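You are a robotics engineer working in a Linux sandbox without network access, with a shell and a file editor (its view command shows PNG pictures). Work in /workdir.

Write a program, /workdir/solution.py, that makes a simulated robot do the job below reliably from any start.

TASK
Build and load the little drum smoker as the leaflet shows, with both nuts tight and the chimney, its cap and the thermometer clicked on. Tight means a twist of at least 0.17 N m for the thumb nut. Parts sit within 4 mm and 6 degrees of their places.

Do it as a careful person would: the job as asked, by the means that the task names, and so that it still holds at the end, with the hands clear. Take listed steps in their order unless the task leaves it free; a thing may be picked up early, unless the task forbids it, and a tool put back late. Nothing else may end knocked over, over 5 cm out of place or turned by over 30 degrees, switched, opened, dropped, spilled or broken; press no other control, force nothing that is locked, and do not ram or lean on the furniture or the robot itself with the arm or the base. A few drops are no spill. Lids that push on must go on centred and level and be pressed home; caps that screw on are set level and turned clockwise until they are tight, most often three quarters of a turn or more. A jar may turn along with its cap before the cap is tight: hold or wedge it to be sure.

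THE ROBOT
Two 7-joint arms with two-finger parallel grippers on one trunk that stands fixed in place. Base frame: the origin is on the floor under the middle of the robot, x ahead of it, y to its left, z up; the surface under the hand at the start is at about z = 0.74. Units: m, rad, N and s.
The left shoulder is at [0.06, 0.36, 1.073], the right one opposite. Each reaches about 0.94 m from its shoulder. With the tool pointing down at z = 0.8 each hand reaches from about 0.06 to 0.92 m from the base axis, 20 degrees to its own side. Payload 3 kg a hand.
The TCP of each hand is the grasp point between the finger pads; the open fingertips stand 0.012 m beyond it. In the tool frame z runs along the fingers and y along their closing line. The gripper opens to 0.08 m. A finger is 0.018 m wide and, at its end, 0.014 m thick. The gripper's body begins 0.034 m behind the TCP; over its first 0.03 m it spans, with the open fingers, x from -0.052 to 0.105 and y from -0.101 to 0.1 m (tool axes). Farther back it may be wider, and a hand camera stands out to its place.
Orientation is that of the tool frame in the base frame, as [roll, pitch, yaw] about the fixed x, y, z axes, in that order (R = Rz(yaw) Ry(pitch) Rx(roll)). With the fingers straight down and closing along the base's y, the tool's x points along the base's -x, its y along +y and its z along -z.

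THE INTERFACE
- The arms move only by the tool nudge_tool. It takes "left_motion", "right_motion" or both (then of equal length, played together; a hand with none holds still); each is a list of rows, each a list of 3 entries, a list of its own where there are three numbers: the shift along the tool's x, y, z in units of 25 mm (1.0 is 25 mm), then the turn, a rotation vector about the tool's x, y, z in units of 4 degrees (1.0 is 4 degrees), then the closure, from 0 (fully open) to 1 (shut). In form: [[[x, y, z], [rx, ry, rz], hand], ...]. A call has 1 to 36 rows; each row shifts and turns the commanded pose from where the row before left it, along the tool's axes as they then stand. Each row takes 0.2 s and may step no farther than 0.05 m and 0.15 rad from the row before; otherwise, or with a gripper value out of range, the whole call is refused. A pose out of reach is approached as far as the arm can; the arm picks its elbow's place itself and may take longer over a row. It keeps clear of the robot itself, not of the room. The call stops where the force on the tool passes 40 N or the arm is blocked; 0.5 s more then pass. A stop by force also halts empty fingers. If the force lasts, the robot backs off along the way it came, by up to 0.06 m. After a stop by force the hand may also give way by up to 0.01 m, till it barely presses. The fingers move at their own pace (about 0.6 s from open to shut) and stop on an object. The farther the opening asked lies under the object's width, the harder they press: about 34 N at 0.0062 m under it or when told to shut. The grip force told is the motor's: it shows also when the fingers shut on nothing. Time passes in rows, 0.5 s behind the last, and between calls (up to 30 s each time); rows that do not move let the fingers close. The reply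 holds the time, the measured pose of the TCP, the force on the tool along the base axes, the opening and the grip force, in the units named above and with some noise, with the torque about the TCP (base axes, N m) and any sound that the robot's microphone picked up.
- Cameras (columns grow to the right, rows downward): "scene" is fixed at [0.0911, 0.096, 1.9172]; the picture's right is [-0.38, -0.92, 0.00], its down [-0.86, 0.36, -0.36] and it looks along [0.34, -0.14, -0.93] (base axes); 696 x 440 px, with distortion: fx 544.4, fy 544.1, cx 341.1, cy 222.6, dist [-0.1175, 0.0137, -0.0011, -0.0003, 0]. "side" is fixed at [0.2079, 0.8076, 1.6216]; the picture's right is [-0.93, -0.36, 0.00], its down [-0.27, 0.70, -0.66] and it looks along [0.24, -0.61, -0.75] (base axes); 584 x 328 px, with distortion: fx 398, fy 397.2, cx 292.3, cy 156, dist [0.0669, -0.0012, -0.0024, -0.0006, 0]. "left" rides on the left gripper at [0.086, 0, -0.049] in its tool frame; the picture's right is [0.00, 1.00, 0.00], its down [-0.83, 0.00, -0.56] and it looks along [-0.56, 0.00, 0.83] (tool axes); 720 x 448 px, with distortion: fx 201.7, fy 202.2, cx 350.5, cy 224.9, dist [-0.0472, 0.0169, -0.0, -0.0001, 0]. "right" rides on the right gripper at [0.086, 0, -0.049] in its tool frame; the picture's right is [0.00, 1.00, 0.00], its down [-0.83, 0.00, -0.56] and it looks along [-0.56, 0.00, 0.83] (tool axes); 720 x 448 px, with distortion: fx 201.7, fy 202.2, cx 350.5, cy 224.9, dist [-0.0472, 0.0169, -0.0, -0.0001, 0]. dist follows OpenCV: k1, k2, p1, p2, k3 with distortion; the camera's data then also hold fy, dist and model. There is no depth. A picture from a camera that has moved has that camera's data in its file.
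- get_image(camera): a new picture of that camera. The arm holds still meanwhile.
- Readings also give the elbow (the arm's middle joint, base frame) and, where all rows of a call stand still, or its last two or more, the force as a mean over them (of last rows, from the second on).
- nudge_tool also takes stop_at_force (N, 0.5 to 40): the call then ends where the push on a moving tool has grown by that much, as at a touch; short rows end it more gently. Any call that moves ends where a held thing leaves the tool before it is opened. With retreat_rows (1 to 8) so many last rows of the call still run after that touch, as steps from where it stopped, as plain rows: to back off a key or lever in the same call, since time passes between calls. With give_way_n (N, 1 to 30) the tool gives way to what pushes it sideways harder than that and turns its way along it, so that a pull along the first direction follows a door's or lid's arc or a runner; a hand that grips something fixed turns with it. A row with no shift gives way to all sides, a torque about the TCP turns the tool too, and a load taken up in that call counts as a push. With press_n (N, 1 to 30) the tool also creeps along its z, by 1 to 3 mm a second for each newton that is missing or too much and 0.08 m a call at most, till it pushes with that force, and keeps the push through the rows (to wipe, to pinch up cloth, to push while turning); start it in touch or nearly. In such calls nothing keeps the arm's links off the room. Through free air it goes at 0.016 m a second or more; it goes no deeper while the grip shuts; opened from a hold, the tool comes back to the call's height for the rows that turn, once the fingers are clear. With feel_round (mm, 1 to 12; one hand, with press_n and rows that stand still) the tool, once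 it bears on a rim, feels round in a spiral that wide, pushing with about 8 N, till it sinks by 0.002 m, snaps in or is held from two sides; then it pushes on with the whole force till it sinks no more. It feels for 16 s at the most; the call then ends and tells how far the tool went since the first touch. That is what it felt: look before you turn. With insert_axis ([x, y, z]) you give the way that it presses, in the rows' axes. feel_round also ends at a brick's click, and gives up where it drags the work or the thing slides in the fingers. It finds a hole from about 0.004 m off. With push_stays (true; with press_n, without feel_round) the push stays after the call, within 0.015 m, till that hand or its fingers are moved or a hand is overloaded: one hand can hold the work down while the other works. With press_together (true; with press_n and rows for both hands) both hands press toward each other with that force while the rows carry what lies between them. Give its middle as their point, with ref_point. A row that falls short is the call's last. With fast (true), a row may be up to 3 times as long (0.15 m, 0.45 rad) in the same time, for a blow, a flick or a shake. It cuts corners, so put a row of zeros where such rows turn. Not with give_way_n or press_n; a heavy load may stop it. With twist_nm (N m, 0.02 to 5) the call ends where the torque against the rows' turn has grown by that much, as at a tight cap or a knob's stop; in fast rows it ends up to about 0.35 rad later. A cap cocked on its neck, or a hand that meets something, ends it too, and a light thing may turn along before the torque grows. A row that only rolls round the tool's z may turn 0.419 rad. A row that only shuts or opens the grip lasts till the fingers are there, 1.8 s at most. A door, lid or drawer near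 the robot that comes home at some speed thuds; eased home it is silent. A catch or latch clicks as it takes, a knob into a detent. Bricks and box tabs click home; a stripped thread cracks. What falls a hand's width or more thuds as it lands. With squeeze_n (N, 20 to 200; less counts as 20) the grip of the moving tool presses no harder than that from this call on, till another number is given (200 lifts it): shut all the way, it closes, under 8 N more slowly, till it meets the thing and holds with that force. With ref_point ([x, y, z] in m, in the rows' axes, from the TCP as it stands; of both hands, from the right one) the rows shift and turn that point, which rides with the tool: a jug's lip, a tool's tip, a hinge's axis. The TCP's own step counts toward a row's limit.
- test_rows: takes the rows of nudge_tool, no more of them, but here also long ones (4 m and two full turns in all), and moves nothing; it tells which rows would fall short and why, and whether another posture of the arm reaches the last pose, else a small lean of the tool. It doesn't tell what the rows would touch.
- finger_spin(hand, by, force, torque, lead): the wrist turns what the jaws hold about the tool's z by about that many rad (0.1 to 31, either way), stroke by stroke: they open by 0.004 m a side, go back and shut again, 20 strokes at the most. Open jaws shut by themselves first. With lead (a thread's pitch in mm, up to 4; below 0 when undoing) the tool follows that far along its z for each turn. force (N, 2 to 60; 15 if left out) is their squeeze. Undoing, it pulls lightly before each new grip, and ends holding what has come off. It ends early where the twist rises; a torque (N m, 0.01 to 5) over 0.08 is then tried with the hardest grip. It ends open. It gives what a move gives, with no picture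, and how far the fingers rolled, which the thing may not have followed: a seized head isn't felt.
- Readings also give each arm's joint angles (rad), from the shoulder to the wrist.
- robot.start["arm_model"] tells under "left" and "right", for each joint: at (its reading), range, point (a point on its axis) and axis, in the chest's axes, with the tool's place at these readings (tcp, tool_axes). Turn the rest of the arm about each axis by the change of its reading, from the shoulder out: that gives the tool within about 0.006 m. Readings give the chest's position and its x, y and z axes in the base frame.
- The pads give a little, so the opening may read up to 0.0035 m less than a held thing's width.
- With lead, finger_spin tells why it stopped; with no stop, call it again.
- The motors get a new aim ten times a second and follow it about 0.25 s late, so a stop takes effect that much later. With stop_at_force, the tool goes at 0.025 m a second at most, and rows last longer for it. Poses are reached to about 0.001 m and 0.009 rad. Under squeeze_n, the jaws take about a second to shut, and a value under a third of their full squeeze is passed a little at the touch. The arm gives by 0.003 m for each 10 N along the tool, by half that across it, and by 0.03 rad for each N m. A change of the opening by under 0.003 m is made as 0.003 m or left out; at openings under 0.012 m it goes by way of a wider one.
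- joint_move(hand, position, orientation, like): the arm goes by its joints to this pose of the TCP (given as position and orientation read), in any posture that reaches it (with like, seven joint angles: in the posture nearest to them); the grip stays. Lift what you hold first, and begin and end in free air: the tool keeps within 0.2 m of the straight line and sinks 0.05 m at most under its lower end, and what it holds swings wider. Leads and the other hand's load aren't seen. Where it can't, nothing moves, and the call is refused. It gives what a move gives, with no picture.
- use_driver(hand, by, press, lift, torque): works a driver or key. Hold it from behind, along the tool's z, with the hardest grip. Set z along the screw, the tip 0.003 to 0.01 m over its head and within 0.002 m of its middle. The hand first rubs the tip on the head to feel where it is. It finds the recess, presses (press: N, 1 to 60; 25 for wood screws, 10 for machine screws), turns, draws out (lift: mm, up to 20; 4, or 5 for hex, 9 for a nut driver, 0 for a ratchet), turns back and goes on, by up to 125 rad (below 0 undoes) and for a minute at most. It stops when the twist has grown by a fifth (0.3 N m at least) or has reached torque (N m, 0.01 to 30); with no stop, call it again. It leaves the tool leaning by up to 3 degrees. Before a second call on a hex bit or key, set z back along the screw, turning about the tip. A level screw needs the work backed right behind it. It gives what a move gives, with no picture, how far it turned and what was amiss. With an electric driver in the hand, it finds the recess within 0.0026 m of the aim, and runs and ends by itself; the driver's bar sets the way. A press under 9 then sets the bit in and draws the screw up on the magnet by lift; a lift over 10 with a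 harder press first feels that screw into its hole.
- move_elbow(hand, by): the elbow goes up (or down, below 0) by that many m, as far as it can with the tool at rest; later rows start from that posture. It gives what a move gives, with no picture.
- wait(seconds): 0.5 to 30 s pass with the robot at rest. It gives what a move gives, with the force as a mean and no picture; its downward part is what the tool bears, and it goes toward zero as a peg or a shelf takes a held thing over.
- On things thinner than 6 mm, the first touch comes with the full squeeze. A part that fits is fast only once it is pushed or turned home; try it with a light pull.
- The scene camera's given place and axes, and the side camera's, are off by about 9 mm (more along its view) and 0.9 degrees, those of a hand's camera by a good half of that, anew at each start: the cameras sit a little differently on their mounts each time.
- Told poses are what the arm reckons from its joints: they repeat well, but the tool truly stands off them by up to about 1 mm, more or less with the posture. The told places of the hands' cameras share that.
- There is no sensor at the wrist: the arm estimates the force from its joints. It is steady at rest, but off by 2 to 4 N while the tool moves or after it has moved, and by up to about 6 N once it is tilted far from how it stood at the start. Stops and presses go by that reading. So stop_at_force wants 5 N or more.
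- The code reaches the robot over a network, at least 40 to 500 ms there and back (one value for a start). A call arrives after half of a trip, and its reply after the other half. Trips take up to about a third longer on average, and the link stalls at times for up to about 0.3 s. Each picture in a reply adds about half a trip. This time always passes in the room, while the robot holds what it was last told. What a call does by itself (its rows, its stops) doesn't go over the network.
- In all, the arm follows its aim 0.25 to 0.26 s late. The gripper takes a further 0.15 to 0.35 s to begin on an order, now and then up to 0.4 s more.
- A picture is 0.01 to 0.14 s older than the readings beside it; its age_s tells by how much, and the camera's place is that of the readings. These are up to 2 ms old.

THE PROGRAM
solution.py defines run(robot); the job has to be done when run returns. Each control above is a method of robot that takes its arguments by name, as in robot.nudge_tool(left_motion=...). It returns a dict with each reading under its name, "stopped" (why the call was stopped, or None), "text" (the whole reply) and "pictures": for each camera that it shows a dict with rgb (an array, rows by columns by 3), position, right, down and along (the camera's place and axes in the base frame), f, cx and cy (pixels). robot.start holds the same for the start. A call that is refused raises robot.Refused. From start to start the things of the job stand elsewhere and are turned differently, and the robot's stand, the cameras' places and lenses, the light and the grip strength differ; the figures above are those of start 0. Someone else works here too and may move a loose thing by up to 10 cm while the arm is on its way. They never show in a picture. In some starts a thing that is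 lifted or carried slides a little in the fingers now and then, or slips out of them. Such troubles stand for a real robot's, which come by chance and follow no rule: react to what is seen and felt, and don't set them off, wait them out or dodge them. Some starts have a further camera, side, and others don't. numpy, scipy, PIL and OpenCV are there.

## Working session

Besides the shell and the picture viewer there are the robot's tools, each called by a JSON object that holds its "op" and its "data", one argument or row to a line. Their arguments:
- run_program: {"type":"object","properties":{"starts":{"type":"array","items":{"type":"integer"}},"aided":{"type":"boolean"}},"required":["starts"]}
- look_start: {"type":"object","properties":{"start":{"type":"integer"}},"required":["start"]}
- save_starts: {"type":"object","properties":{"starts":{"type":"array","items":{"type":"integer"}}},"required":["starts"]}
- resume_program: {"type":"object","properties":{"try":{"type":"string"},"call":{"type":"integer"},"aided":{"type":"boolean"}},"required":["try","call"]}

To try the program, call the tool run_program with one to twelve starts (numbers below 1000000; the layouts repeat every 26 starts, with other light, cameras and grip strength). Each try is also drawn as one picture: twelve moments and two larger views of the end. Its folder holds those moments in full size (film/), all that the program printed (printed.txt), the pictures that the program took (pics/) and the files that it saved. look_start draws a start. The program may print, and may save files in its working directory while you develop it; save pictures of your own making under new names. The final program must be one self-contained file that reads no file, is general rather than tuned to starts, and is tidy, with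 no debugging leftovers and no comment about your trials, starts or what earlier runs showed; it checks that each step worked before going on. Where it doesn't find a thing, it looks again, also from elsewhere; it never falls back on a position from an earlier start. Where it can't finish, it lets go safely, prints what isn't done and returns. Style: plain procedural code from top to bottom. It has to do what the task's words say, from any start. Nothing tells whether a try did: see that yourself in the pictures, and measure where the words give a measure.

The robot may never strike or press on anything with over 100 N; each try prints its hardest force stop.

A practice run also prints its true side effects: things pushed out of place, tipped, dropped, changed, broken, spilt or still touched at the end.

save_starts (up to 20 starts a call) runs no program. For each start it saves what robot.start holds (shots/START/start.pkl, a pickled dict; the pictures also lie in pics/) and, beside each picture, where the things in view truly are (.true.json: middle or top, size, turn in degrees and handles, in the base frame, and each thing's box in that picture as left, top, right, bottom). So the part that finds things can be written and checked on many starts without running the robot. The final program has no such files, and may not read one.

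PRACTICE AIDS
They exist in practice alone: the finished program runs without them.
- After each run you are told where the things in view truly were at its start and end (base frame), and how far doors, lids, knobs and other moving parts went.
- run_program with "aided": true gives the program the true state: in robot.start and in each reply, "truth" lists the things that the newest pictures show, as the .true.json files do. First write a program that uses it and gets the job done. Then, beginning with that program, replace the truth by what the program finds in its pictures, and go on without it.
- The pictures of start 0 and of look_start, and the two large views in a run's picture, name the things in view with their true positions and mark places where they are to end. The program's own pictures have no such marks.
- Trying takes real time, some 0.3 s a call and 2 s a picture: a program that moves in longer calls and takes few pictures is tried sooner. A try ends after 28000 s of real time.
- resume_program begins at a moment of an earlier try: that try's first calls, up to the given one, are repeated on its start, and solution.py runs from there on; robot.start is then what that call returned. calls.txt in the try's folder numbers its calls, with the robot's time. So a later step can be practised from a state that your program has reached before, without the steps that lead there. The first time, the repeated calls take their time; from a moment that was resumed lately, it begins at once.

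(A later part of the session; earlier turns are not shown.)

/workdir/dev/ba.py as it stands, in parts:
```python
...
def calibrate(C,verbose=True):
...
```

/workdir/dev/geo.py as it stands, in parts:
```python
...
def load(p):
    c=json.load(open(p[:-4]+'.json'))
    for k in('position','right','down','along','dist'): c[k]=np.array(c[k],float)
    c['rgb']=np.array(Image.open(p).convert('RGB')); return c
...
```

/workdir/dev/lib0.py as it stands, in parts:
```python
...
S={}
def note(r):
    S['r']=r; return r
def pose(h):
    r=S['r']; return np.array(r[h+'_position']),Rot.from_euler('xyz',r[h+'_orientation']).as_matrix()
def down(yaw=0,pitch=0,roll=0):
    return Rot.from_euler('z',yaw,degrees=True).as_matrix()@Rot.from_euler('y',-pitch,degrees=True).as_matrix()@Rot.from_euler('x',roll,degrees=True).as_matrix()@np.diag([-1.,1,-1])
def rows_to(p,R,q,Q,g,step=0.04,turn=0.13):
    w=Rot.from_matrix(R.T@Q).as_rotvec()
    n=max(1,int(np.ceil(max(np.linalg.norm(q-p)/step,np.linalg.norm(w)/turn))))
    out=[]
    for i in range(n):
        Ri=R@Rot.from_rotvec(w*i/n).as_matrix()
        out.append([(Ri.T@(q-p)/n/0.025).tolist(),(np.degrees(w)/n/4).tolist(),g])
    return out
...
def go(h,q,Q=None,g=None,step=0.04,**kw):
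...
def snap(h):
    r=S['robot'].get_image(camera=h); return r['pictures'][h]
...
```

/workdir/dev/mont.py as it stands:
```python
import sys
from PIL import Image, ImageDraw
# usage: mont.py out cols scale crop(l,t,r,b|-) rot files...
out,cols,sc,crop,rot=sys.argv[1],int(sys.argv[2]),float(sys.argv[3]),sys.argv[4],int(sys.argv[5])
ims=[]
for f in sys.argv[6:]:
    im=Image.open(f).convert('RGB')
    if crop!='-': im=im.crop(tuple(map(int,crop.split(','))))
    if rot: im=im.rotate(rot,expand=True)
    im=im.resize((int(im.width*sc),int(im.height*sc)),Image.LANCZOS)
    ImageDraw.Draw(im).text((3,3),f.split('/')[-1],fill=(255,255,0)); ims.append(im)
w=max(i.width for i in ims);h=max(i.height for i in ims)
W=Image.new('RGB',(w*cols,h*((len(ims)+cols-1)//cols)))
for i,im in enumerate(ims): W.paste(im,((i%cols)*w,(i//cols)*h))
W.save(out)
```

{"op": "run_program", "data": {
  "starts": [0,4,13]
}}

```text
start 0: the program ran to its end; ended at 208 s after 139 calls; force stops 0; side effects: none; picture: runs/006_start0/film.png
truly, at the start (base frame, m): charcoal basket middle [0.438, -0.307, 0.762], turned 93.0 degrees; briquette middle [0.725, -0.139, 0.769], turned -84.0 degrees; briquette middle [0.665, -0.139, 0.769], turned -124.0 degrees; briquette middle [0.551, -0.165, 0.769], turned -143.0 degrees; briquette middle [0.39, -0.141, 0.769], turned -10.0 degrees; hickory chunk middle [0.456, -0.203, 0.771], turned -74.0 degrees; smoker drum middle [0.505, 0.456, 0.812], turned -4.0 degrees; hanging rod middle [0.411, 0.12, 0.767], turned -90.0 degrees; hanging rod middle [0.466, 0.12, 0.767], turned -90.0 degrees; sausage hanger middle [0.537, 0.26, 0.817], turned 0.0 degrees; sausage hanger middle [0.577, 0.26, 0.817], turned 0.0 degrees; sausage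 hanger middle [0.617, 0.26, 0.817], turned 0.0 degrees; sausage hanger middle [0.657, 0.26, 0.817], turned 0.0 degrees; smoker lid middle [0.707, -0.313, 0.785], turned -146.0 degrees; thumb nut middle [0.373, 0.0, 0.763], turned 140.0 degrees; thumb nut middle [0.472, -0.005, 0.763], turned -90.0 degrees
truly, at the end (base frame, m): charcoal basket middle [0.438, -0.307, 0.762], turned 93.0 degrees; briquette middle [0.725, -0.139, 0.769], turned -84.0 degrees; briquette middle [0.665, -0.139, 0.769], turned -124.0 degrees; briquette middle [0.551, -0.165, 0.769], turned -143.0 degrees; briquette middle [0.39, -0.141, 0.769], turned -10.0 degrees; hickory chunk middle [0.456, -0.203, 0.771], turned -74.0 degrees; smoker drum middle [0.505, 0.456, 0.812], turned -4.0 degrees; hanging rod middle [0.411, 0.12, 0.767], turned -90.0 degrees; hanging rod middle [0.466, 0.12, 0.767], turned -90.0 degrees; sausage hanger middle [0.537, 0.26, 0.817], turned 0.0 degrees; sausage hanger middle [0.577, 0.26, 0.817], turned 0.0 degrees; sausage hanger middle [0.617, 0.26, 0.817], turned 0.0 degrees; sausage hanger middle [0.657, 0.26, 0.817], turned 0.0 degrees; smoker lid middle [0.707, -0.313, 0.785], turned -146.0 degrees; thumb nut middle [0.373, 0.0, 0.763], turned 140.0 degrees; thumb nut middle [0.472, -0.005, 0.763], turned -90.0 degrees
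0.5] [-0.1  -0.14  0.03] F [-0.4, -0.2, 0.3] gap 0.08 []
left t=134.3 [0.6788 0.0503 0.98  ] err [-1.2  0.3  0. ] [-0.02  0.12 -0.16] F [2.7, 1.8, 0.3] gap 0.08 []
left t=138.1 [0.6798 0.15   0.98  ] err [-0.2  0.   0. ] [-0.21 -0.06  0.32] F [1.2, 0.1, -0.1] gap 0.08 []
left t=142.3 [ 0.6796 -0.05    0.9786] err [-0.4  0.  -1.4] [ 0.49  0.   -0.02] F [0.0, 1.4, 0.8] gap 0.08 []
left t=146.0 [0.58   0.0498 0.9804] err [ 0.  -0.2  0.4] [-0.21  0.23 -0.21] F [1.9, 1.1, 0.1] gap 0.08 []
left t=149.8 [0.6799 0.05   1.0596] err [-0.1  0.  -0.4] [-0.03 -0.17  0.21] F [0.3, 0.7, -0.1] gap 0.08 []
left t=153.6 [0.7194 0.0484 0.9202] err [-0.6 -1.6  0.2] [-0.09  0.11 -0.21] F [1.7, -0.4, -0.5] gap 0.08 []
left t=157.9 [0.4601 0.0004 0.9308] err [0.1 0.4 0.8] [0.07 0.19 0.29] F [1.7, 0.3, 1.1] gap 0.08 []
left t=161.7 [ 0.4601 -0.0001  0.9302] err [ 0.1 -0.1  0.2] [-0.33 -0.21  0.02] F [0.5, 0.4, 1.4] gap 0.048 []
left t=165.4 [ 0.4601 -0.0002  0.9302] err [ 0.1 -0.2  0.2] [ 0.32  0.02 -0.24] F [0.2, 0.1, 0.5] gap 0.024 []
left t=169.2 [0.4603 0.0007 0.9303] err [0.3 0.7 0.3] [0.12 0.02 0.19] F [0.4, -0.8, 0.1] gap 0.0 []
left t=172.8 [0.4592 0.0002 0.9293] err [-0.8  0.2 -0.7] [-0.34  0.08 -0.08] F [0.1, -0.6, -0.4] gap 0.0795 []
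left t=178.2 [0.5008 0.2988 1.0502] err [ 0.8 -1.2  0.2] [ 0.09  0.   -0.09] F [2.5, 2.0, 0.2] gap 0.0795 []
right t=182.8 [ 0.5478 -0.1306  1.0509] err [-2.2 -0.6  0.9] [ 0.02 -0.11  0.16] F [-1.6, 1.8, 0.4] gap 0.08 []
left t=187.1 [ 0.5506 -0.0096  1.1008] err [0.6 0.4 0.8] [ 0.11 -0.12  0.39] F [-0.5, 0.2, -0.5] gap 0.0795 []
left t=190.8 [ 0.5193 -0.0089  1.1002] err [-0.7  1.1  0.2] [-0.06  0.23 -0.26] F [1.6, 2.1, 0.0] gap 0.0795 []
left t=195.8 [0.4999 0.3    1.0497] err [-0.1  0.  -0.3] [ 0.09 -0.11  0.21] F [1.5, -0.1, 0.9] gap 0.0795 []
[0.0003, 0, 0] [0.4999, 0.3001, 1.0496] [3.138, 0.0, 3.141] 197.0
[0.0003, 0, 0] [0.4999, 0.3001, 1.0496] [3.138, 0.0, 3.141] 198.1
[0.0003, 0, 0] [0.4999, 0.3001, 1.0496] [3.138, 0.0, 3.141] 199.2
[0, 0, 0] [0.4999, 0.3001, 1.0496] [3.138, 0.0, 3.141] 200.3
[0, 0, 0] [0.4999, 0.3001, 1.0496] [3.138, 0.0, 3.141] 201.4
[0.001, 0, 0] [0.4984, 0.2994, 1.0497] [3.138, 0.0, 3.141] 202.5
[0, 0.001, 0] [0.4981, 0.3009, 1.0496] [3.138, 0.0, 3.141] 203.6
[0, 0, 0.001] [0.498, 0.3008, 1.0485] [3.138, 0.0, 3.141] 204.7
[-0.001, 0, 0] [0.4989, 0.3004, 1.0488] [3.138, -0.002, 3.141] 205.9
[0, 0, 0] [0.4989, 0.3004, 1.0488] [3.138, 0.0, 3.141] 207.0
[0, 0, 0] [0.4989, 0.3004, 1.0488] [3.138, 0.0, 3.141] 208.0

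start 4: the program ran to its end; ended at 138 s after 120 calls; force stops 0; side effects: none; picture: runs/006_start4/film.png
truly, at the start (base frame, m): charcoal basket middle [0.423, -0.366, 0.762], turned -7.0 degrees; briquette middle [0.672, -0.214, 0.769], turned -64.0 degrees; briquette middle [0.616, -0.2, 0.769], turned -90.0 degrees; briquette middle [0.55, -0.2, 0.769], turned -90.0 degrees; briquette middle [0.53, -0.347, 0.769], turned 90.0 degrees; hickory chunk middle [0.401, -0.236, 0.771], turned 43.0 degrees; smoker drum middle [0.62, 0.412, 0.812], turned -83.0 degrees; hanging rod middle [0.411, 0.07, 0.767], turned -90.0 degrees; hanging rod middle [0.466, 0.07, 0.767], turned -90.0 degrees; sausage hanger middle [0.537, 0.21, 0.817], turned 0.0 degrees; sausage hanger middle [0.577, 0.21, 0.817], turned 0.0 degrees; sausage hanger middle [0.617, 0.21, 0.817], turned 0.0 degrees; sausage hanger middle [0.657, 0.21, 0.817], turned 0.0 degrees; smoker lid middle [0.724, -0.348, 0.785], turned 80.0 degrees; thumb nut middle [0.511, -0.061, 0.763], turned 88.0 degrees; thumb nut middle [0.541, -0.289, 0.763], turned 6.0 degrees
truly, at the end (base frame, m): charcoal basket middle [0.423, -0.366, 0.762], turned -7.0 degrees; briquette middle [0.672, -0.214, 0.769], turned -64.0 degrees; briquette middle [0.616, -0.2, 0.769], turned -90.0 degrees; briquette middle [0.55, -0.2, 0.769], turned -90.0 degrees; briquette middle [0.53, -0.347, 0.769], turned 90.0 degrees; hickory chunk middle [0.401, -0.236, 0.771], turned 43.0 degrees; smoker drum middle [0.62, 0.412, 0.812], turned -83.0 degrees; hanging rod middle [0.411, 0.07, 0.767], turned -90.0 degrees; hanging rod middle [0.466, 0.07, 0.767], turned -90.0 degrees; sausage hanger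 middle [0.537, 0.21, 0.817], turned 0.0 degrees; sausage hanger middle [0.577, 0.21, 0.817], turned 0.0 degrees; sausage hanger middle [0.617, 0.21, 0.817], turned 0.0 degrees; sausage hanger middle [0.657, 0.21, 0.817], turned 0.0 degrees; smoker lid middle [0.724, -0.348, 0.785], turned 80.0 degrees; thumb nut middle [0.511, -0.061, 0.763], turned 88.0 degrees; thumb nut middle [0.541, -0.289, 0.763], turned 6.0 degrees
, -1.4, -0.8] gap 0.08 []
right t=69.4 [ 0.4997 -0.3006  1.0494] err [-0.3 -0.6 -0.6] [ 0.21 -0.29  0.09] F [2.2, 0.7, -0.7] gap 0.08 []
right t=72.2 [ 0.4509 -0.5485  1.1014] err [0.9 1.5 1.4] [-0.26  0.17 -0.21] F [-1.1, 0.3, -0.3] gap 0.08 []
left t=76.4 [0.5989 0.0515 1.05  ] err [-1.1  1.5  0. ] [ 0.03  0.   -0.03] F [-0.1, -0.3, 0.8] gap 0.08 []
left t=77.6 [0.6805 0.0501 0.9806] err [0.5 0.1 0.6] [ 0.03 -0.11 -0.03] F [0.1, -0.5, -0.1] gap 0.08 []
left t=80.8 [0.6804 0.0495 0.9795] err [ 0.4 -0.5 -0.5] [-0.09 -0.11 -0.03] F [1.0, -2.1, 1.2] gap 0.08 []
left t=84.5 [0.6797 0.0496 0.98  ] err [-0.3 -0.4  0. ] [-0.09 -0.23  0.32] F [2.0, -1.1, 0.0] gap 0.08 []
left t=89.6 [0.6796 0.0493 0.98  ] err [-0.4 -0.7  0. ] [ 0.38 -0.11 -0.37] F [2.9, -0.3, 0.2] gap 0.08 []
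left t=92.5 [0.6802 0.0498 0.9795] err [ 0.2 -0.2 -0.5] [-0.09 -0.17 -0.32] F [1.8, -1.0, 0.5] gap 0.08 []
left t=96.5 [0.6797 0.0499 0.9795] err [-0.3 -0.1 -0.5] [-0.22 -0.02 -0.02] F [0.2, -1.2, 0.9] gap 0.08 []
left t=99.8 [0.6799 0.0499 0.9801] err [-0.1 -0.1  0.1] [0.06 0.   0.09] F [2.0, -1.4, 0.8] gap 0.08 []
left t=102.7 [0.6806 0.0499 0.9798] err [ 0.6 -0.1 -0.2] [ 0.07 -0.09  0.19] F [3.6, -2.2, 1.0] gap 0.08 []
left t=106.0 [0.6797 0.05   0.9797] err [-0.3  0.  -0.3] [-0.07  0.02 -0.23] F [0.9, -1.7, -0.1] gap 0.08 []
left t=108.9 [0.6787 0.1503 0.9801] err [-1.3  0.3  0.1] [-0.32  0.23  0.38] F [2.0, -0.4, 1.4] gap 0.08 []
left t=112.0 [ 0.6793 -0.0501  0.9795] err [-0.7 -0.1 -0.5] [ 0.38 -0.    0.03] F [0.7, -1.4, -0.2] gap 0.08 []
left t=114.7 [0.5811 0.0501 0.9793] err [ 1.1  0.1 -0.7] [-0.09 -0.11 -0.09] F [1.9, -1.6, -0.6] gap 0.08 []
left t=117.4 [0.68   0.0507 1.0605] err [0.  0.7 0.5] [-0.09 -0.   -0.21] F [1.1, -0.8, -0.6] gap 0.08 []
left t=120.1 [0.72   0.0502 0.9207] err [0.  0.2 0.7] [-0.03 -0.11  0.26] F [0.8, -0.7, 0.2] gap 0.08 []
left t=123.4 [ 0.4599 -0.0003  0.9301] err [-0.1 -0.3  0.1] [0.05 0.19 0.08] F [1.4, -1.1, -0.7] gap 0.08 []
left t=126.0 [ 0.46   -0.0004  0.9301] err [ 0.  -0.4  0.1] [0.08 0.02 0.03] F [0.8, -1.6, 0.1] gap 0.048 []
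left t=128.6 [0.46   0.0006 0.9304] err [0.  0.6 0.4] [0.08 0.02 0.03] F [0.6, -1.5, -0.1] gap 0.024 []
left t=131.2 [ 0.46   -0.0003  0.9292] err [ 0.  -0.3 -0.8] [0.08 0.02 0.03] F [0.4, -1.3, 0.2] gap 0.0 []
left t=133.7 [0.4601 0.0005 0.9302] err [0.1 0.5 0.2] [-0.29 -0.04 -0.19] F [0.8, -1.4, -0.2] gap 0.0797 []
left t=137.4 [0.5005 0.3001 1.0506] err [0.5 0.1 0.6] [ 0.09 -0.06 -0.21] F [1.1, -1.7, -0.8] gap 0.0797 []

start 13: the program ran to its end; ended at 155 s after 120 calls; force stops 0; side effects: none; picture: runs/006_start13/film.png
truly, at the start (base frame, m): charcoal basket middle [0.488, -0.327, 0.762], turned -173.0 degrees; briquette middle [0.666, -0.129, 0.769], turned 65.0 degrees; briquette middle [0.616, -0.15, 0.769], turned -90.0 degrees; briquette middle [0.381, -0.345, 0.769], turned 100.0 degrees; briquette middle [0.513, -0.16, 0.769], turned 1.0 degrees; hickory chunk middle [0.435, -0.116, 0.771], turned -173.0 degrees; smoker drum middle [0.578, 0.48, 0.812], turned -39.0 degrees; hanging rod middle [0.411, 0.12, 0.767], turned -90.0 degrees; hanging rod middle [0.466, 0.12, 0.767], turned -90.0 degrees; sausage hanger middle [0.537, 0.26, 0.817], turned 0.0 degrees; sausage hanger middle [0.577, 0.26, 0.817], turned 0.0 degrees; sausage hanger middle [0.617, 0.26, 0.817], turned 0.0 degrees; sausage hanger middle [0.657, 0.26, 0.817], turned 0.0 degrees; smoker lid middle [0.685, -0.289, 0.785], turned -25.0 degrees; thumb nut middle [0.412, -0.005, 0.763], turned -90.0 degrees; thumb nut middle [0.457, -0.039, 0.763], turned -132.0 degrees
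truly, at the end (base frame, m): charcoal basket middle [0.488, -0.327, 0.762], turned -173.0 degrees; briquette middle [0.666, -0.129, 0.769], turned 65.0 degrees; briquette middle [0.616, -0.15, 0.769], turned -90.0 degrees; briquette middle [0.381, -0.345, 0.769], turned 100.0 degrees; briquette middle [0.513, -0.16, 0.769], turned 1.0 degrees; hickory chunk middle [0.435, -0.116, 0.771], turned -173.0 degrees; smoker drum middle [0.578, 0.48, 0.812], turned -39.0 degrees; hanging rod middle [0.411, 0.12, 0.767], turned -90.0 degrees; hanging rod middle [0.466, 0.12, 0.767], turned -90.0 degrees; sausage hanger middle [0.537, 0.26, 0.817], turned 0.0 degrees; sausage hanger middle [0.577, 0.26, 0.817], turned 0.0 degrees; sausage hanger middle [0.617, 0.26, 0.817], turned 0.0 degrees; sausage hanger middle [0.657, 0.26, 0.817], turned 0.0 degrees; smoker lid middle [0.685, -0.289, 0.785], turned -25.0 degrees; thumb nut middle [0.412, -0.005, 0.763], turned -90.0 degrees; thumb nut middle [0.457, -0.039, 0.763], turned -132.0 degrees
.08 []
right t=75.9 [ 0.5004 -0.3003  1.0503] err [ 0.4 -0.3  0.3] [-0.02 -0.4   0.03] F [0.7, 0.5, -1.3] gap 0.08 []
right t=78.0 [ 0.4497 -0.5506  1.1005] err [-0.3 -0.6  0.5] [0.32 0.4  0.21] F [0.8, 1.8, 0.9] gap 0.08 []
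left t=82.3 [0.5995 0.052  1.051 ] err [-0.5  2.   1. ] [ 0.02  0.   -0.03] F [1.0, -0.9, -1.2] gap 0.08 []
left t=84.4 [0.6803 0.0489 0.9795] err [ 0.3 -1.1 -0.5] [ 0.02  0.   -0.03] F [-0.6, 1.0, -2.4] gap 0.08 []
left t=88.7 [0.68   0.0494 0.98  ] err [ 0.  -0.6  0. ] [-0.09 -0.11  0.14] F [0.1, 0.2, -1.3] gap 0.08 []
left t=92.0 [0.6803 0.0508 0.9794] err [ 0.3  0.8 -0.6] [0.09 0.11 0.32] F [0.0, -0.6, -0.8] gap 0.08 []
left t=97.6 [0.6804 0.0508 0.9795] err [ 0.4  0.8 -0.5] [ 0.03 -0.17 -0.2 ] F [-0.3, -0.3, -1.1] gap 0.08 []
left t=100.9 [0.68   0.05   0.9795] err [ 0.   0.  -0.5] [ 0.09  0.29 -0.21] F [-0.4, -0.5, -0.1] gap 0.08 []
left t=105.6 [0.6798 0.0502 0.9799] err [-0.2  0.2 -0.1] [ 0.05  0.1  -0.08] F [-0.7, 0.8, -1.7] gap 0.08 []
left t=109.5 [0.68   0.0489 0.9793] err [ 0.  -1.1 -0.7] [ 0.1  -0.11 -0.19] F [-0.6, 0.7, 0.5] gap 0.08 []
left t=113.6 [0.6801 0.0505 0.9793] err [ 0.1  0.5 -0.7] [-0.1   0.07  0.39] F [-0.1, 2.6, 0.1] gap 0.08 []
left t=118.1 [0.6796 0.0495 0.9806] err [-0.4 -0.5  0.6] [ 0.1  -0.21 -0.19] F [0.9, 0.8, -0.4] gap 0.08 []
left t=121.2 [0.6802 0.1499 0.9802] err [ 0.2 -0.1  0.2] [ 0.09 -0.11 -0.09] F [0.5, -1.7, -0.4] gap 0.08 []
left t=125.0 [ 0.6804 -0.0494  0.9803] err [0.4 0.6 0.3] [0.09 0.11 0.21] F [-0.3, 1.1, -0.8] gap 0.08 []
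left t=128.3 [0.5797 0.0504 0.98  ] err [-0.3  0.4  0. ] [-0.21  0.29  0.21] F [-1.1, -0.2, -1.2] gap 0.08 []
left t=131.4 [0.6801 0.0507 1.0598] err [ 0.1  0.7 -0.2] [-0.09  0.    0.09] F [-1.5, -0.1, -0.6] gap 0.08 []
left t=134.6 [0.7206 0.0499 0.9208] err [ 0.6 -0.1  0.8] [ 0.03 -0.11  0.09] F [-0.7, 1.6, 0.6] gap 0.08 []
left t=138.4 [0.4589 0.0014 0.9299] err [-1.1  1.4 -0.1] [ 0.42  0.31 -0.08] F [1.8, 0.3, -0.4] gap 0.08 []
left t=141.4 [0.4603 0.0005 0.9299] err [ 0.3  0.5 -0.1] [-0.24 -0.1   0.08] F [0.1, 0.1, -0.2] gap 0.048 []
left t=144.5 [0.4603 0.     0.9303] err [0.3 0.  0.3] [ 0.1   0.19 -0.02] F [1.3, 1.0, -1.6] gap 0.024 []
left t=147.5 [0.4601 0.0001 0.9303] err [0.1 0.1 0.3] [ 0.1   0.19 -0.02] F [1.4, 1.0, -1.6] gap 0.0 []
left t=150.6 [ 0.4598 -0.0002  0.9301] err [-0.2 -0.2  0.1] [ 0.13 -0.21 -0.08] F [-0.8, 1.0, -1.4] gap 0.0798 []
left t=154.7 [0.499  0.3007 1.0498] err [-1.   0.7 -0.2] [-0.32 -0.11  0.32] F [0.2, -1.5, -0.6] gap 0.0798 []
```

```bash
cd /workdir; ls runs; tail -22 runs/*6_start0/printed.txt | cut -c1-250
```

```text
003_start1
004_start0
005_start0
006_start0
006_start13
006_start4
left t=153.6 [0.7194 0.0484 0.9202] err [-0.6 -1.6  0.2] [-0.09  0.11 -0.21] F [1.7, -0.4, -0.5] gap 0.08 []
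left t=157.9 [0.4601 0.0004 0.9308] err [0.1 0.4 0.8] [0.07 0.19 0.29] F [1.7, 0.3, 1.1] gap 0.08 []
left t=161.7 [ 0.4601 -0.0001  0.9302] err [ 0.1 -0.1  0.2] [-0.33 -0.21  0.02] F [0.5, 0.4, 1.4] gap 0.048 []
left t=165.4 [ 0.4601 -0.0002  0.9302] err [ 0.1 -0.2  0.2] [ 0.32  0.02 -0.24] F [0.2, 0.1, 0.5] gap 0.024 []
left t=169.2 [0.4603 0.0007 0.9303] err [0.3 0.7 0.3] [0.12 0.02 0.19] F [0.4, -0.8, 0.1] gap 0.0 []
left t=172.8 [0.4592 0.0002 0.9293] err [-0.8  0.2 -0.7] [-0.34  0.08 -0.08] F [0.1, -0.6, -0.4] gap 0.0795 []
left t=178.2 [0.5008 0.2988 1.0502] err [ 0.8 -1.2  0.2] [ 0.09  0.   -0.09] F [2.5, 2.0, 0.2] gap 0.0795 []
right t=182.8 [ 0.5478 -0.1306  1.0509] err [-2.2 -0.6  0.9] [ 0.02 -0.11  0.16] F [-1.6, 1.8, 0.4] gap 0.08 []
left t=187.1 [ 0.5506 -0.0096  1.1008] err [0.6 0.4 0.8] [ 0.11 -0.12  0.39] F [-0.5, 0.2, -0.5] gap 0.0795 []
left t=190.8 [ 0.5193 -0.0089  1.1002] err [-0.7  1.1  0.2] [-0.06  0.23 -0.26] F [1.6, 2.1, 0.0] gap 0.0795 []
left t=195.8 [0.4999 0.3    1.0497] err [-0.1  0.  -0.3] [ 0.09 -0.11  0.21] F [1.5, -0.1, 0.9] gap 0.0795 []
[0.0003, 0, 0] [0.4999, 0.3001, 1.0496] [3.138, 0.0, 3.141] 197.0
[0.0003, 0, 0] [0.4999, 0.3001, 1.0496] [3.138, 0.0, 3.141] 198.1
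[0.0003, 0, 0] [0.4999, 0.3001, 1.0496] [3.138, 0.0, 3.141] 199.2
[0, 0, 0] [0.4999, 0.3001, 1.0496] [3.138, 0.0, 3.141] 200.3
[0, 0, 0] [0.4999, 0.3001, 1.0496] [3.138, 0.0, 3.141] 201.4
[0.001, 0, 0] [0.4984, 0.2994, 1.0497] [3.138, 0.0, 3.141] 202.5
[0, 0.001, 0] [0.4981, 0.3009, 1.0496] [3.138, 0.0, 3.141] 203.6
[0, 0, 0.001] [0.498, 0.3008, 1.0485] [3.138, 0.0, 3.141] 204.7
[-0.001, 0, 0] [0.4989, 0.3004, 1.0488] [3.138, -0.002, 3.141] 205.9
[0, 0, 0] [0.4989, 0.3004, 1.0488] [3.138, 0.0, 3.141] 207.0
[0, 0, 0] [0.4989, 0.3004, 1.0488] [3.138, 0.0, 3.141] 208.0
```

```bash
cd /workdir/dev; cat > t1.py <<'EOF'
from ba import *
out={}
for s in(0,4,13):
    L=pickle.load(open(f'../runs/006_start{s}/log.pkl','rb'))
    for h in('right','left'):
        C=[c for hh,r,c in L if hh==h][:14]
        print(s,h); m,e=calibrate(C); out[s,h]=m
pickle.dump(out,open('m1.pkl','wb'))
EOF
time python3 t1.py; cd ..;  F=($(ls runs/006_start0/pics/*.png | grep -v 000_)); python3 dev/mont.py v/a.png 2 1.6 140,0,580,260 180 ${F[@]: -2}; python3 dev/mont.py v/b.png 2 2 180,260,530,400 180 ${F[@]:14:4} ${F[@]:33:4}; python3 -c "
from PIL import Image
a=Image.open('${F[-2]}').rotate(180);b=Image.open('${F[-1]}').rotate(180)
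W=Image.new('RGB',(1440,448));W.paste(a,(0,0));W.paste(b,(720,0));W.save('v/a.png')"
```

```text
0 right
12291 matches; med 0.18190066540747774 inl 0.70384834431698 
mount mm [-1.593  0.316 -7.866] deg [-0.166  0.179 -0.07 ] sd [0.255 0.386 0.556 0.673 0.893 1.113] 
per-view rms [0.334 0.538 0.219 1.497 0.813 0.561]
0 left
10367 matches; med 0.2925359429353768 inl 0.5980515095977621 
mount mm [-0.474 -5.411 -0.192] deg [0.281 0.392 0.109] sd [0.254 0.402 0.525 0.704 0.872 1.104] 
per-view rms [0.195 0.424 0.238 1.289 0.696 0.682]
4 right
12799 matches; med 0.20179780242293982 inl 0.6927103679974999 
mount mm [ -2.024  -3.342 -10.125] deg [-0.456 -0.037 -0.801] sd [0.266 0.399 0.559 0.689 0.927 1.155] 
per-view rms [0.191 0.315 0.189 0.807 0.605 0.335]
4 left
7158 matches; med 0.2911985334240381 inl 0.5884325230511316 
mount mm [3.807 0.053 3.829] deg [-0.013 -0.175 -0.184] sd [0.258 0.404 0.541 0.731 0.91  1.168] 
per-view rms [0.171 0.325 0.227 0.822 0.446 0.514]
13 right
11318 matches; med 0.1642734631222994 inl 0.7723095953348648 
mount mm [-7.059 -0.068 -9.952] deg [-0.576  0.385  0.029] sd [0.275 0.392 0.558 0.691 0.965 1.193] 
per-view rms [0.124 0.426 0.206 1.211 0.51  0.465]
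13 left
8228 matches; med 0.23414062310958664 inl 0.6262761302868255 
mount mm [-4.548  6.687 -1.637] deg [-0.071  0.021 -0.775] sd [0.256 0.39  0.523 0.694 0.899 1.152] 
per-view rms [0.206 0.42  0.206 1.381 0.561 0.522]
real	1m54.784s
user	2m58.174s
sys	0m1.471s
```

View /workdir/v/a.png

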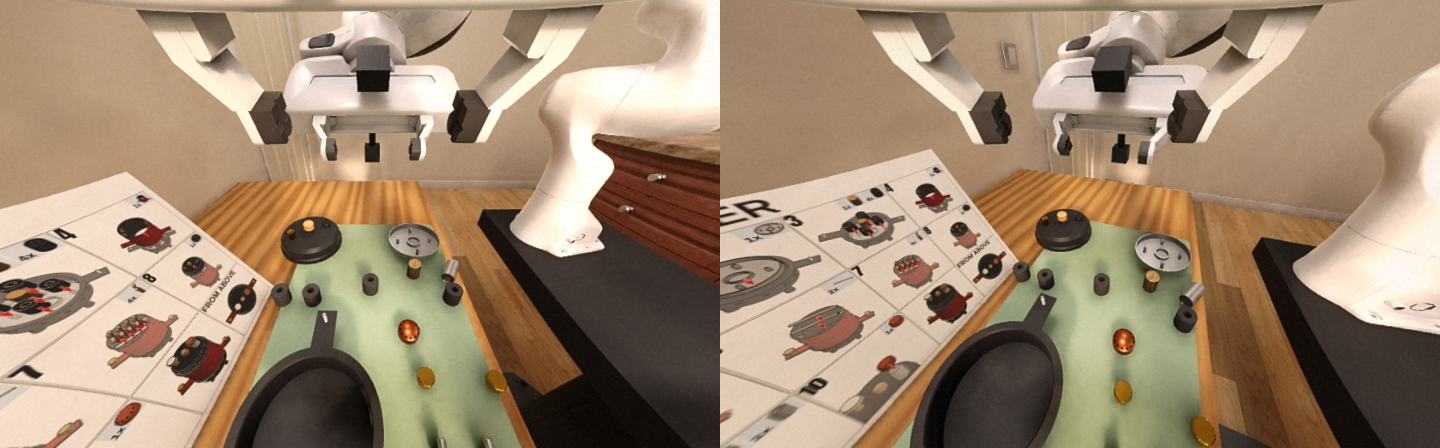

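View /workdir/v/b.png

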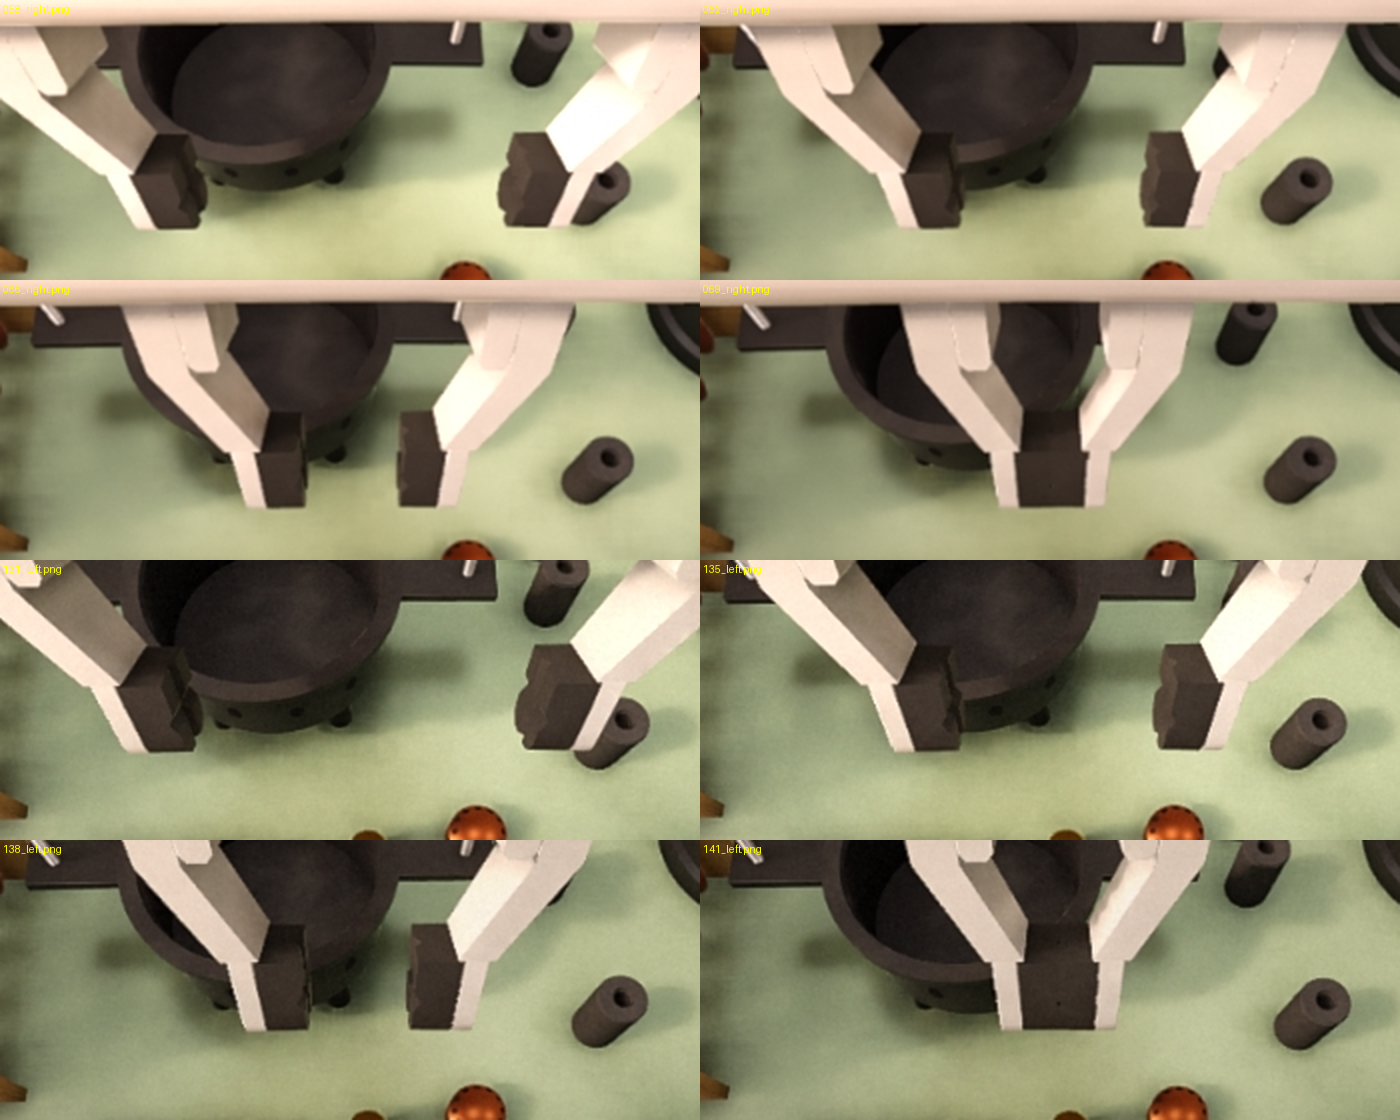

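```bash
cd /workdir
sed -i 's/^    print(h,.t=%.1f.*$/    if S.get("v"): print(h,p,r[h+"_wrist_force"])/' dev/lib0.py
cat dev/lib0.py > solution.py; cat >> solution.py <<'EOF'
def at(h,p,yaw=0,pitch=0,roll=0,g=None):
    r=go(h,p,down(yaw,pitch,roll),g)
    if np.linalg.norm(pose(h)[0]-p)>0.004: print('short',p,pose(h)[0],r['text'][:300].split('clock')[0], r['text'].split('chest axes')[1][60:])
    return r
def run(robot):
    S['robot']=robot; note(robot.start)
    h='right'
    go('left',[0.45,0.55,1.1],down())
    at(h,[0.55,-0.55,0.95],0,0,0,1)
    for yaw,pitch,roll in((0,0,0),(0,20,0),(0,30,0),(0,40,0),(0,50,0),(0,0,0),(0,-30,0),(0,-40,0),(0,-50,0),(0,-60,0),(0,0,0),(0,0,20),(0,0,30),(0,0,40)):
        x=0.55 if pitch>=0 else 0.45
        at(h,[x,-0.55,0.85],yaw,pitch,roll)
        r=go(h,[x,-0.55,0.73],None,step=0.01,stop_at_force=8)
        p,R=pose(h); print(pitch,roll,'z %.1f'%((p[2]-0.74)*1000),'down in tool',R.T@[0,0,-1],r[h+'_wrist_force'],r[h+'_torque'])
        go(h,p+[0,0,0.06])
    at(h,[0.5,-0.4,0.95],0,0,0,0)
    print(robot.test_rows(right_motion=rows_to(*pose(h),np.array([0.9,0.2,0.85]),down(),0,step=4,turn=4)))
    for p,y,pt in(([0.375,-0.225,0.80],65,20),([0.375,-0.225,0.79],65,30),([0.39,-0.20,0.95],0,0),([0.375,-0.19,0.82],-115,15),([0.39,-0.20,0.95],0,0),([0.6,-0.1,1.0],0,0)):
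        at(h,p,y,pt); snap(h)
    for p in([0.835,-0.03,0.915],[0.83,-0.01,0.91],[0.825,-0.05,0.90],[0.85,0.0,0.95]):
        at(h,p,0,27); snap(h)
    at(h,[0.6,-0.1,1.0])
EOF
```

```text
(no output)
```

{"op": "run_program", "data": {
  "starts": [0]
}}

```text
start 0: the program ran to its end; ended at 152 s after 67 calls; force stops 1, the hardest at 40 N; side effects: none; picture: runs/007_start0/film.png
truly, at the start (base frame, m): charcoal basket middle [0.438, -0.307, 0.762], turned 93.0 degrees; briquette middle [0.725, -0.139, 0.769], turned -84.0 degrees; briquette middle [0.665, -0.139, 0.769], turned -124.0 degrees; briquette middle [0.551, -0.165, 0.769], turned -143.0 degrees; briquette middle [0.39, -0.141, 0.769], turned -10.0 degrees; hickory chunk middle [0.456, -0.203, 0.771], turned -74.0 degrees; smoker drum middle [0.505, 0.456, 0.812], turned -4.0 degrees; hanging rod middle [0.411, 0.12, 0.767], turned -90.0 degrees; hanging rod middle [0.466, 0.12, 0.767], turned -90.0 degrees; sausage hanger middle [0.537, 0.26, 0.817], turned 0.0 degrees; sausage hanger middle [0.577, 0.26, 0.817], turned 0.0 degrees; sausage hanger middle [0.617, 0.26, 0.817], turned 0.0 degrees; sausage hanger middle [0.657, 0.26, 0.817], turned 0.0 degrees; smoker lid middle [0.707, -0.313, 0.785], turned -146.0 degrees; thumb nut middle [0.373, 0.0, 0.763], turned 140.0 degrees; thumb nut middle [0.472, -0.005, 0.763], turned -90.0 degrees
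truly, at the end (base frame, m): charcoal basket middle [0.438, -0.307, 0.762], turned 93.0 degrees; briquette middle [0.725, -0.139, 0.769], turned -84.0 degrees; briquette middle [0.665, -0.139, 0.769], turned -124.0 degrees; briquette middle [0.551, -0.165, 0.769], turned -143.0 degrees; briquette middle [0.39, -0.141, 0.769], turned -10.0 degrees; hickory chunk middle [0.456, -0.203, 0.771], turned -74.0 degrees; smoker drum middle [0.505, 0.456, 0.812], turned -4.0 degrees; hanging rod middle [0.411, 0.12, 0.767], turned -90.0 degrees; hanging rod middle [0.466, 0.12, 0.767], turned -90.0 degrees; sausage hanger middle [0.537, 0.26, 0.817], turned 0.0 degrees; sausage hanger middle [0.577, 0.26, 0.817], turned 0.0 degrees; sausage hanger middle [0.617, 0.26, 0.817], turned 0.0 degrees; sausage hanger middle [0.657, 0.26, 0.817], turned 0.0 degrees; smoker lid middle [0.707, -0.313, 0.785], turned -146.0 degrees; thumb nut middle [0.373, 0.0, 0.763], turned 140.0 degrees; thumb nut middle [0.472, -0.005, 0.763], turned -90.0 degrees
long as the tool got
0 0 z 12.6 down in tool [ 0.001  -0.0016  1.    ] [-0.2, -0.6, -0.1] [0.2, 0.0, 0.1]
STOP stopped in row 11 (right hand): the force on the tool passed its limit at 40 N (the readings are from after the stop); the commanded pose is now the measured one
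-30 0 z 15.4 down in tool [-0.4986 -0.0014  0.8668] [-1.0, 0.7, -0.2] [-0.09, -0.2, 0.12]
STOP stopped in row 11 (right hand): the force on the tool changed by as much as was asked; the commanded pose now lies on the row's line, as far along as the tool got
-40 0 z 15.3 down in tool [-0.6465 -0.0005  0.7629] [-0.2, 0.2, -0.9] [-0.04, -0.05, 0.27]
STOP stopped in row 12 (right hand): the force on the tool changed by as much as was asked; the commanded pose now lies on the row's line, as far along as the tool got
-50 0 z 14.8 down in tool [-0.7682  0.001   0.6402] [-0.2, 2.0, -0.8] [-0.16, 0.1, 0.42]
STOP stopped in row 11 (right hand): the force on the tool changed by as much as was asked; the commanded pose now lies on the row's line, as far along as the tool got
-60 0 z 22.5 down in tool [-0.8644 -0.0008  0.5028] [0.0, 1.8, 1.3] [-0.07, -0.23, 0.48]
STOP stopped in row 12 (right hand): the force on the tool changed by as much as was asked; the commanded pose now lies on the row's line, as far along as the tool got
0 0 z 12.5 down in tool [-0.002  -0.0006  1.    ] [-1.0, 0.6, 0.7] [0.04, -0.04, 0.15]
STOP stopped in row 11 (right hand): the force on the tool changed by as much as was asked; the commanded pose now lies on the row's line, as far along as the tool got
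0 20 z 16.7 down in tool [-0.002  -0.3406  0.9402] [-0.7, 0.8, 1.0] [-0.06, -0.06, 0.2]
STOP stopped in row 11 (right hand): the force on the tool changed by as much as was asked; the commanded pose now lies on the row's line, as far along as the tool got
0 30 z 17.7 down in tool [ 0.002  -0.4983  0.867 ] [-2.5, 0.6, 1.0] [-0.11, -0.15, 0.03]
STOP stopped in row 10 (right hand): the force on the tool changed by as much as was asked; the commanded pose now lies on the row's line, as far along as the tool got
0 40 z 33.0 down in tool [-0.002  -0.637   0.7709] [-2.2, 0.7, 2.7] [-0.33, 0.07, 0.07]
{'stopped': None, 'text': 'right hand would fall short: row 1 (row 1: the arm is stretched; short by 0.225 m and 0.0 rad; no clear posture reaches the last pose from here)', 'right hand would fall short': 'row 1 (row 1: the arm is stretched; short by 0.225 m and 0.0 rad; no clear posture reaches the last pose from here)', 'pictures': {}}
```

```bash
cd /workdir; cat runs/007_start0/printed.txt | grep -v STOP | cut -c1-700;  grep STOP runs/007_start0/printed.txt | head -2; F=($(ls runs/007_start0/pics/*.png | grep -v 000_)); python3 dev/mont.py v/a.png 2 1 - 180 ${F[0]} ${F[1]} ${F[3]} ${F[7]}
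```

```text
0 0 z 12.6 down in tool [-0.002  -0.0016  1.    ] [-0.2, 0.2, 0.6] [0.06, -0.01, 0.16]
20 0 z 14.7 down in tool [0.3354 0.0062 0.9421] [-2.8, 0.1, 1.9] [0.19, -0.06, 0.15]
30 0 z 15.3 down in tool [ 0.5012 -0.0048  0.8653] [-1.8, 0.5, 2.8] [0.14, 0.01, 0.08]
40 0 z 50.1 down in tool [0.6388 0.0012 0.7693] [-2.3, -0.9, 0.9] [0.14, -0.13, 0.18]
50 0 z 105.1 down in tool [ 0.7229 -0.0225  0.6906] [-2.1, 0.5, -0.5] [0.05, -0.16, 0.12]
0 0 z 12.6 down in tool [ 0.001  -0.0016  1.    ] [-0.2, -0.6, -0.1] [0.2, 0.0, 0.1]
-30 0 z 15.4 down in tool [-0.4986 -0.0014  0.8668] [-1.0, 0.7, -0.2] [-0.09, -0.2, 0.12]
-40 0 z 15.3 down in tool [-0.6465 -0.0005  0.7629] [-0.2, 0.2, -0.9] [-0.04, -0.05, 0.27]
-50 0 z 14.8 down in tool [-0.7682  0.001   0.6402] [-0.2, 2.0, -0.8] [-0.16, 0.1, 0.42]
-60 0 z 22.5 down in tool [-0.8644 -0.0008  0.5028] [0.0, 1.8, 1.3] [-0.07, -0.23, 0.48]
0 0 z 12.5 down in tool [-0.002  -0.0006  1.    ] [-1.0, 0.6, 0.7] [0.04, -0.04, 0.15]
0 20 z 16.7 down in tool [-0.002  -0.3406  0.9402] [-0.7, 0.8, 1.0] [-0.06, -0.06, 0.2]
0 30 z 17.7 down in tool [ 0.002  -0.4983  0.867 ] [-2.5, 0.6, 1.0] [-0.11, -0.15, 0.03]
0 40 z 33.0 down in tool [-0.002  -0.637   0.7709] [-2.2, 0.7, 2.7] [-0.33, 0.07, 0.07]
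{'stopped': None, 'text': 'right hand would fall short: row 1 (row 1: the arm is stretched; short by 0.225 m and 0.0 rad; no clear posture reaches the last pose from here)', 'right hand would fall short': 'row 1 (row 1: the arm is stretched; short by 0.225 m and 0.0 rad; no clear posture reaches the last pose from here)', 'pictures': {}}
STOP stopped in row 11 (right hand): the force on the tool changed by as much as was asked; the commanded pose now lies on the row's line, as far along as the tool got
STOP stopped in row 12 (right hand): the force on the tool changed by as much as was asked; the commanded pose now lies on the row's line, as far along as the tool got
```

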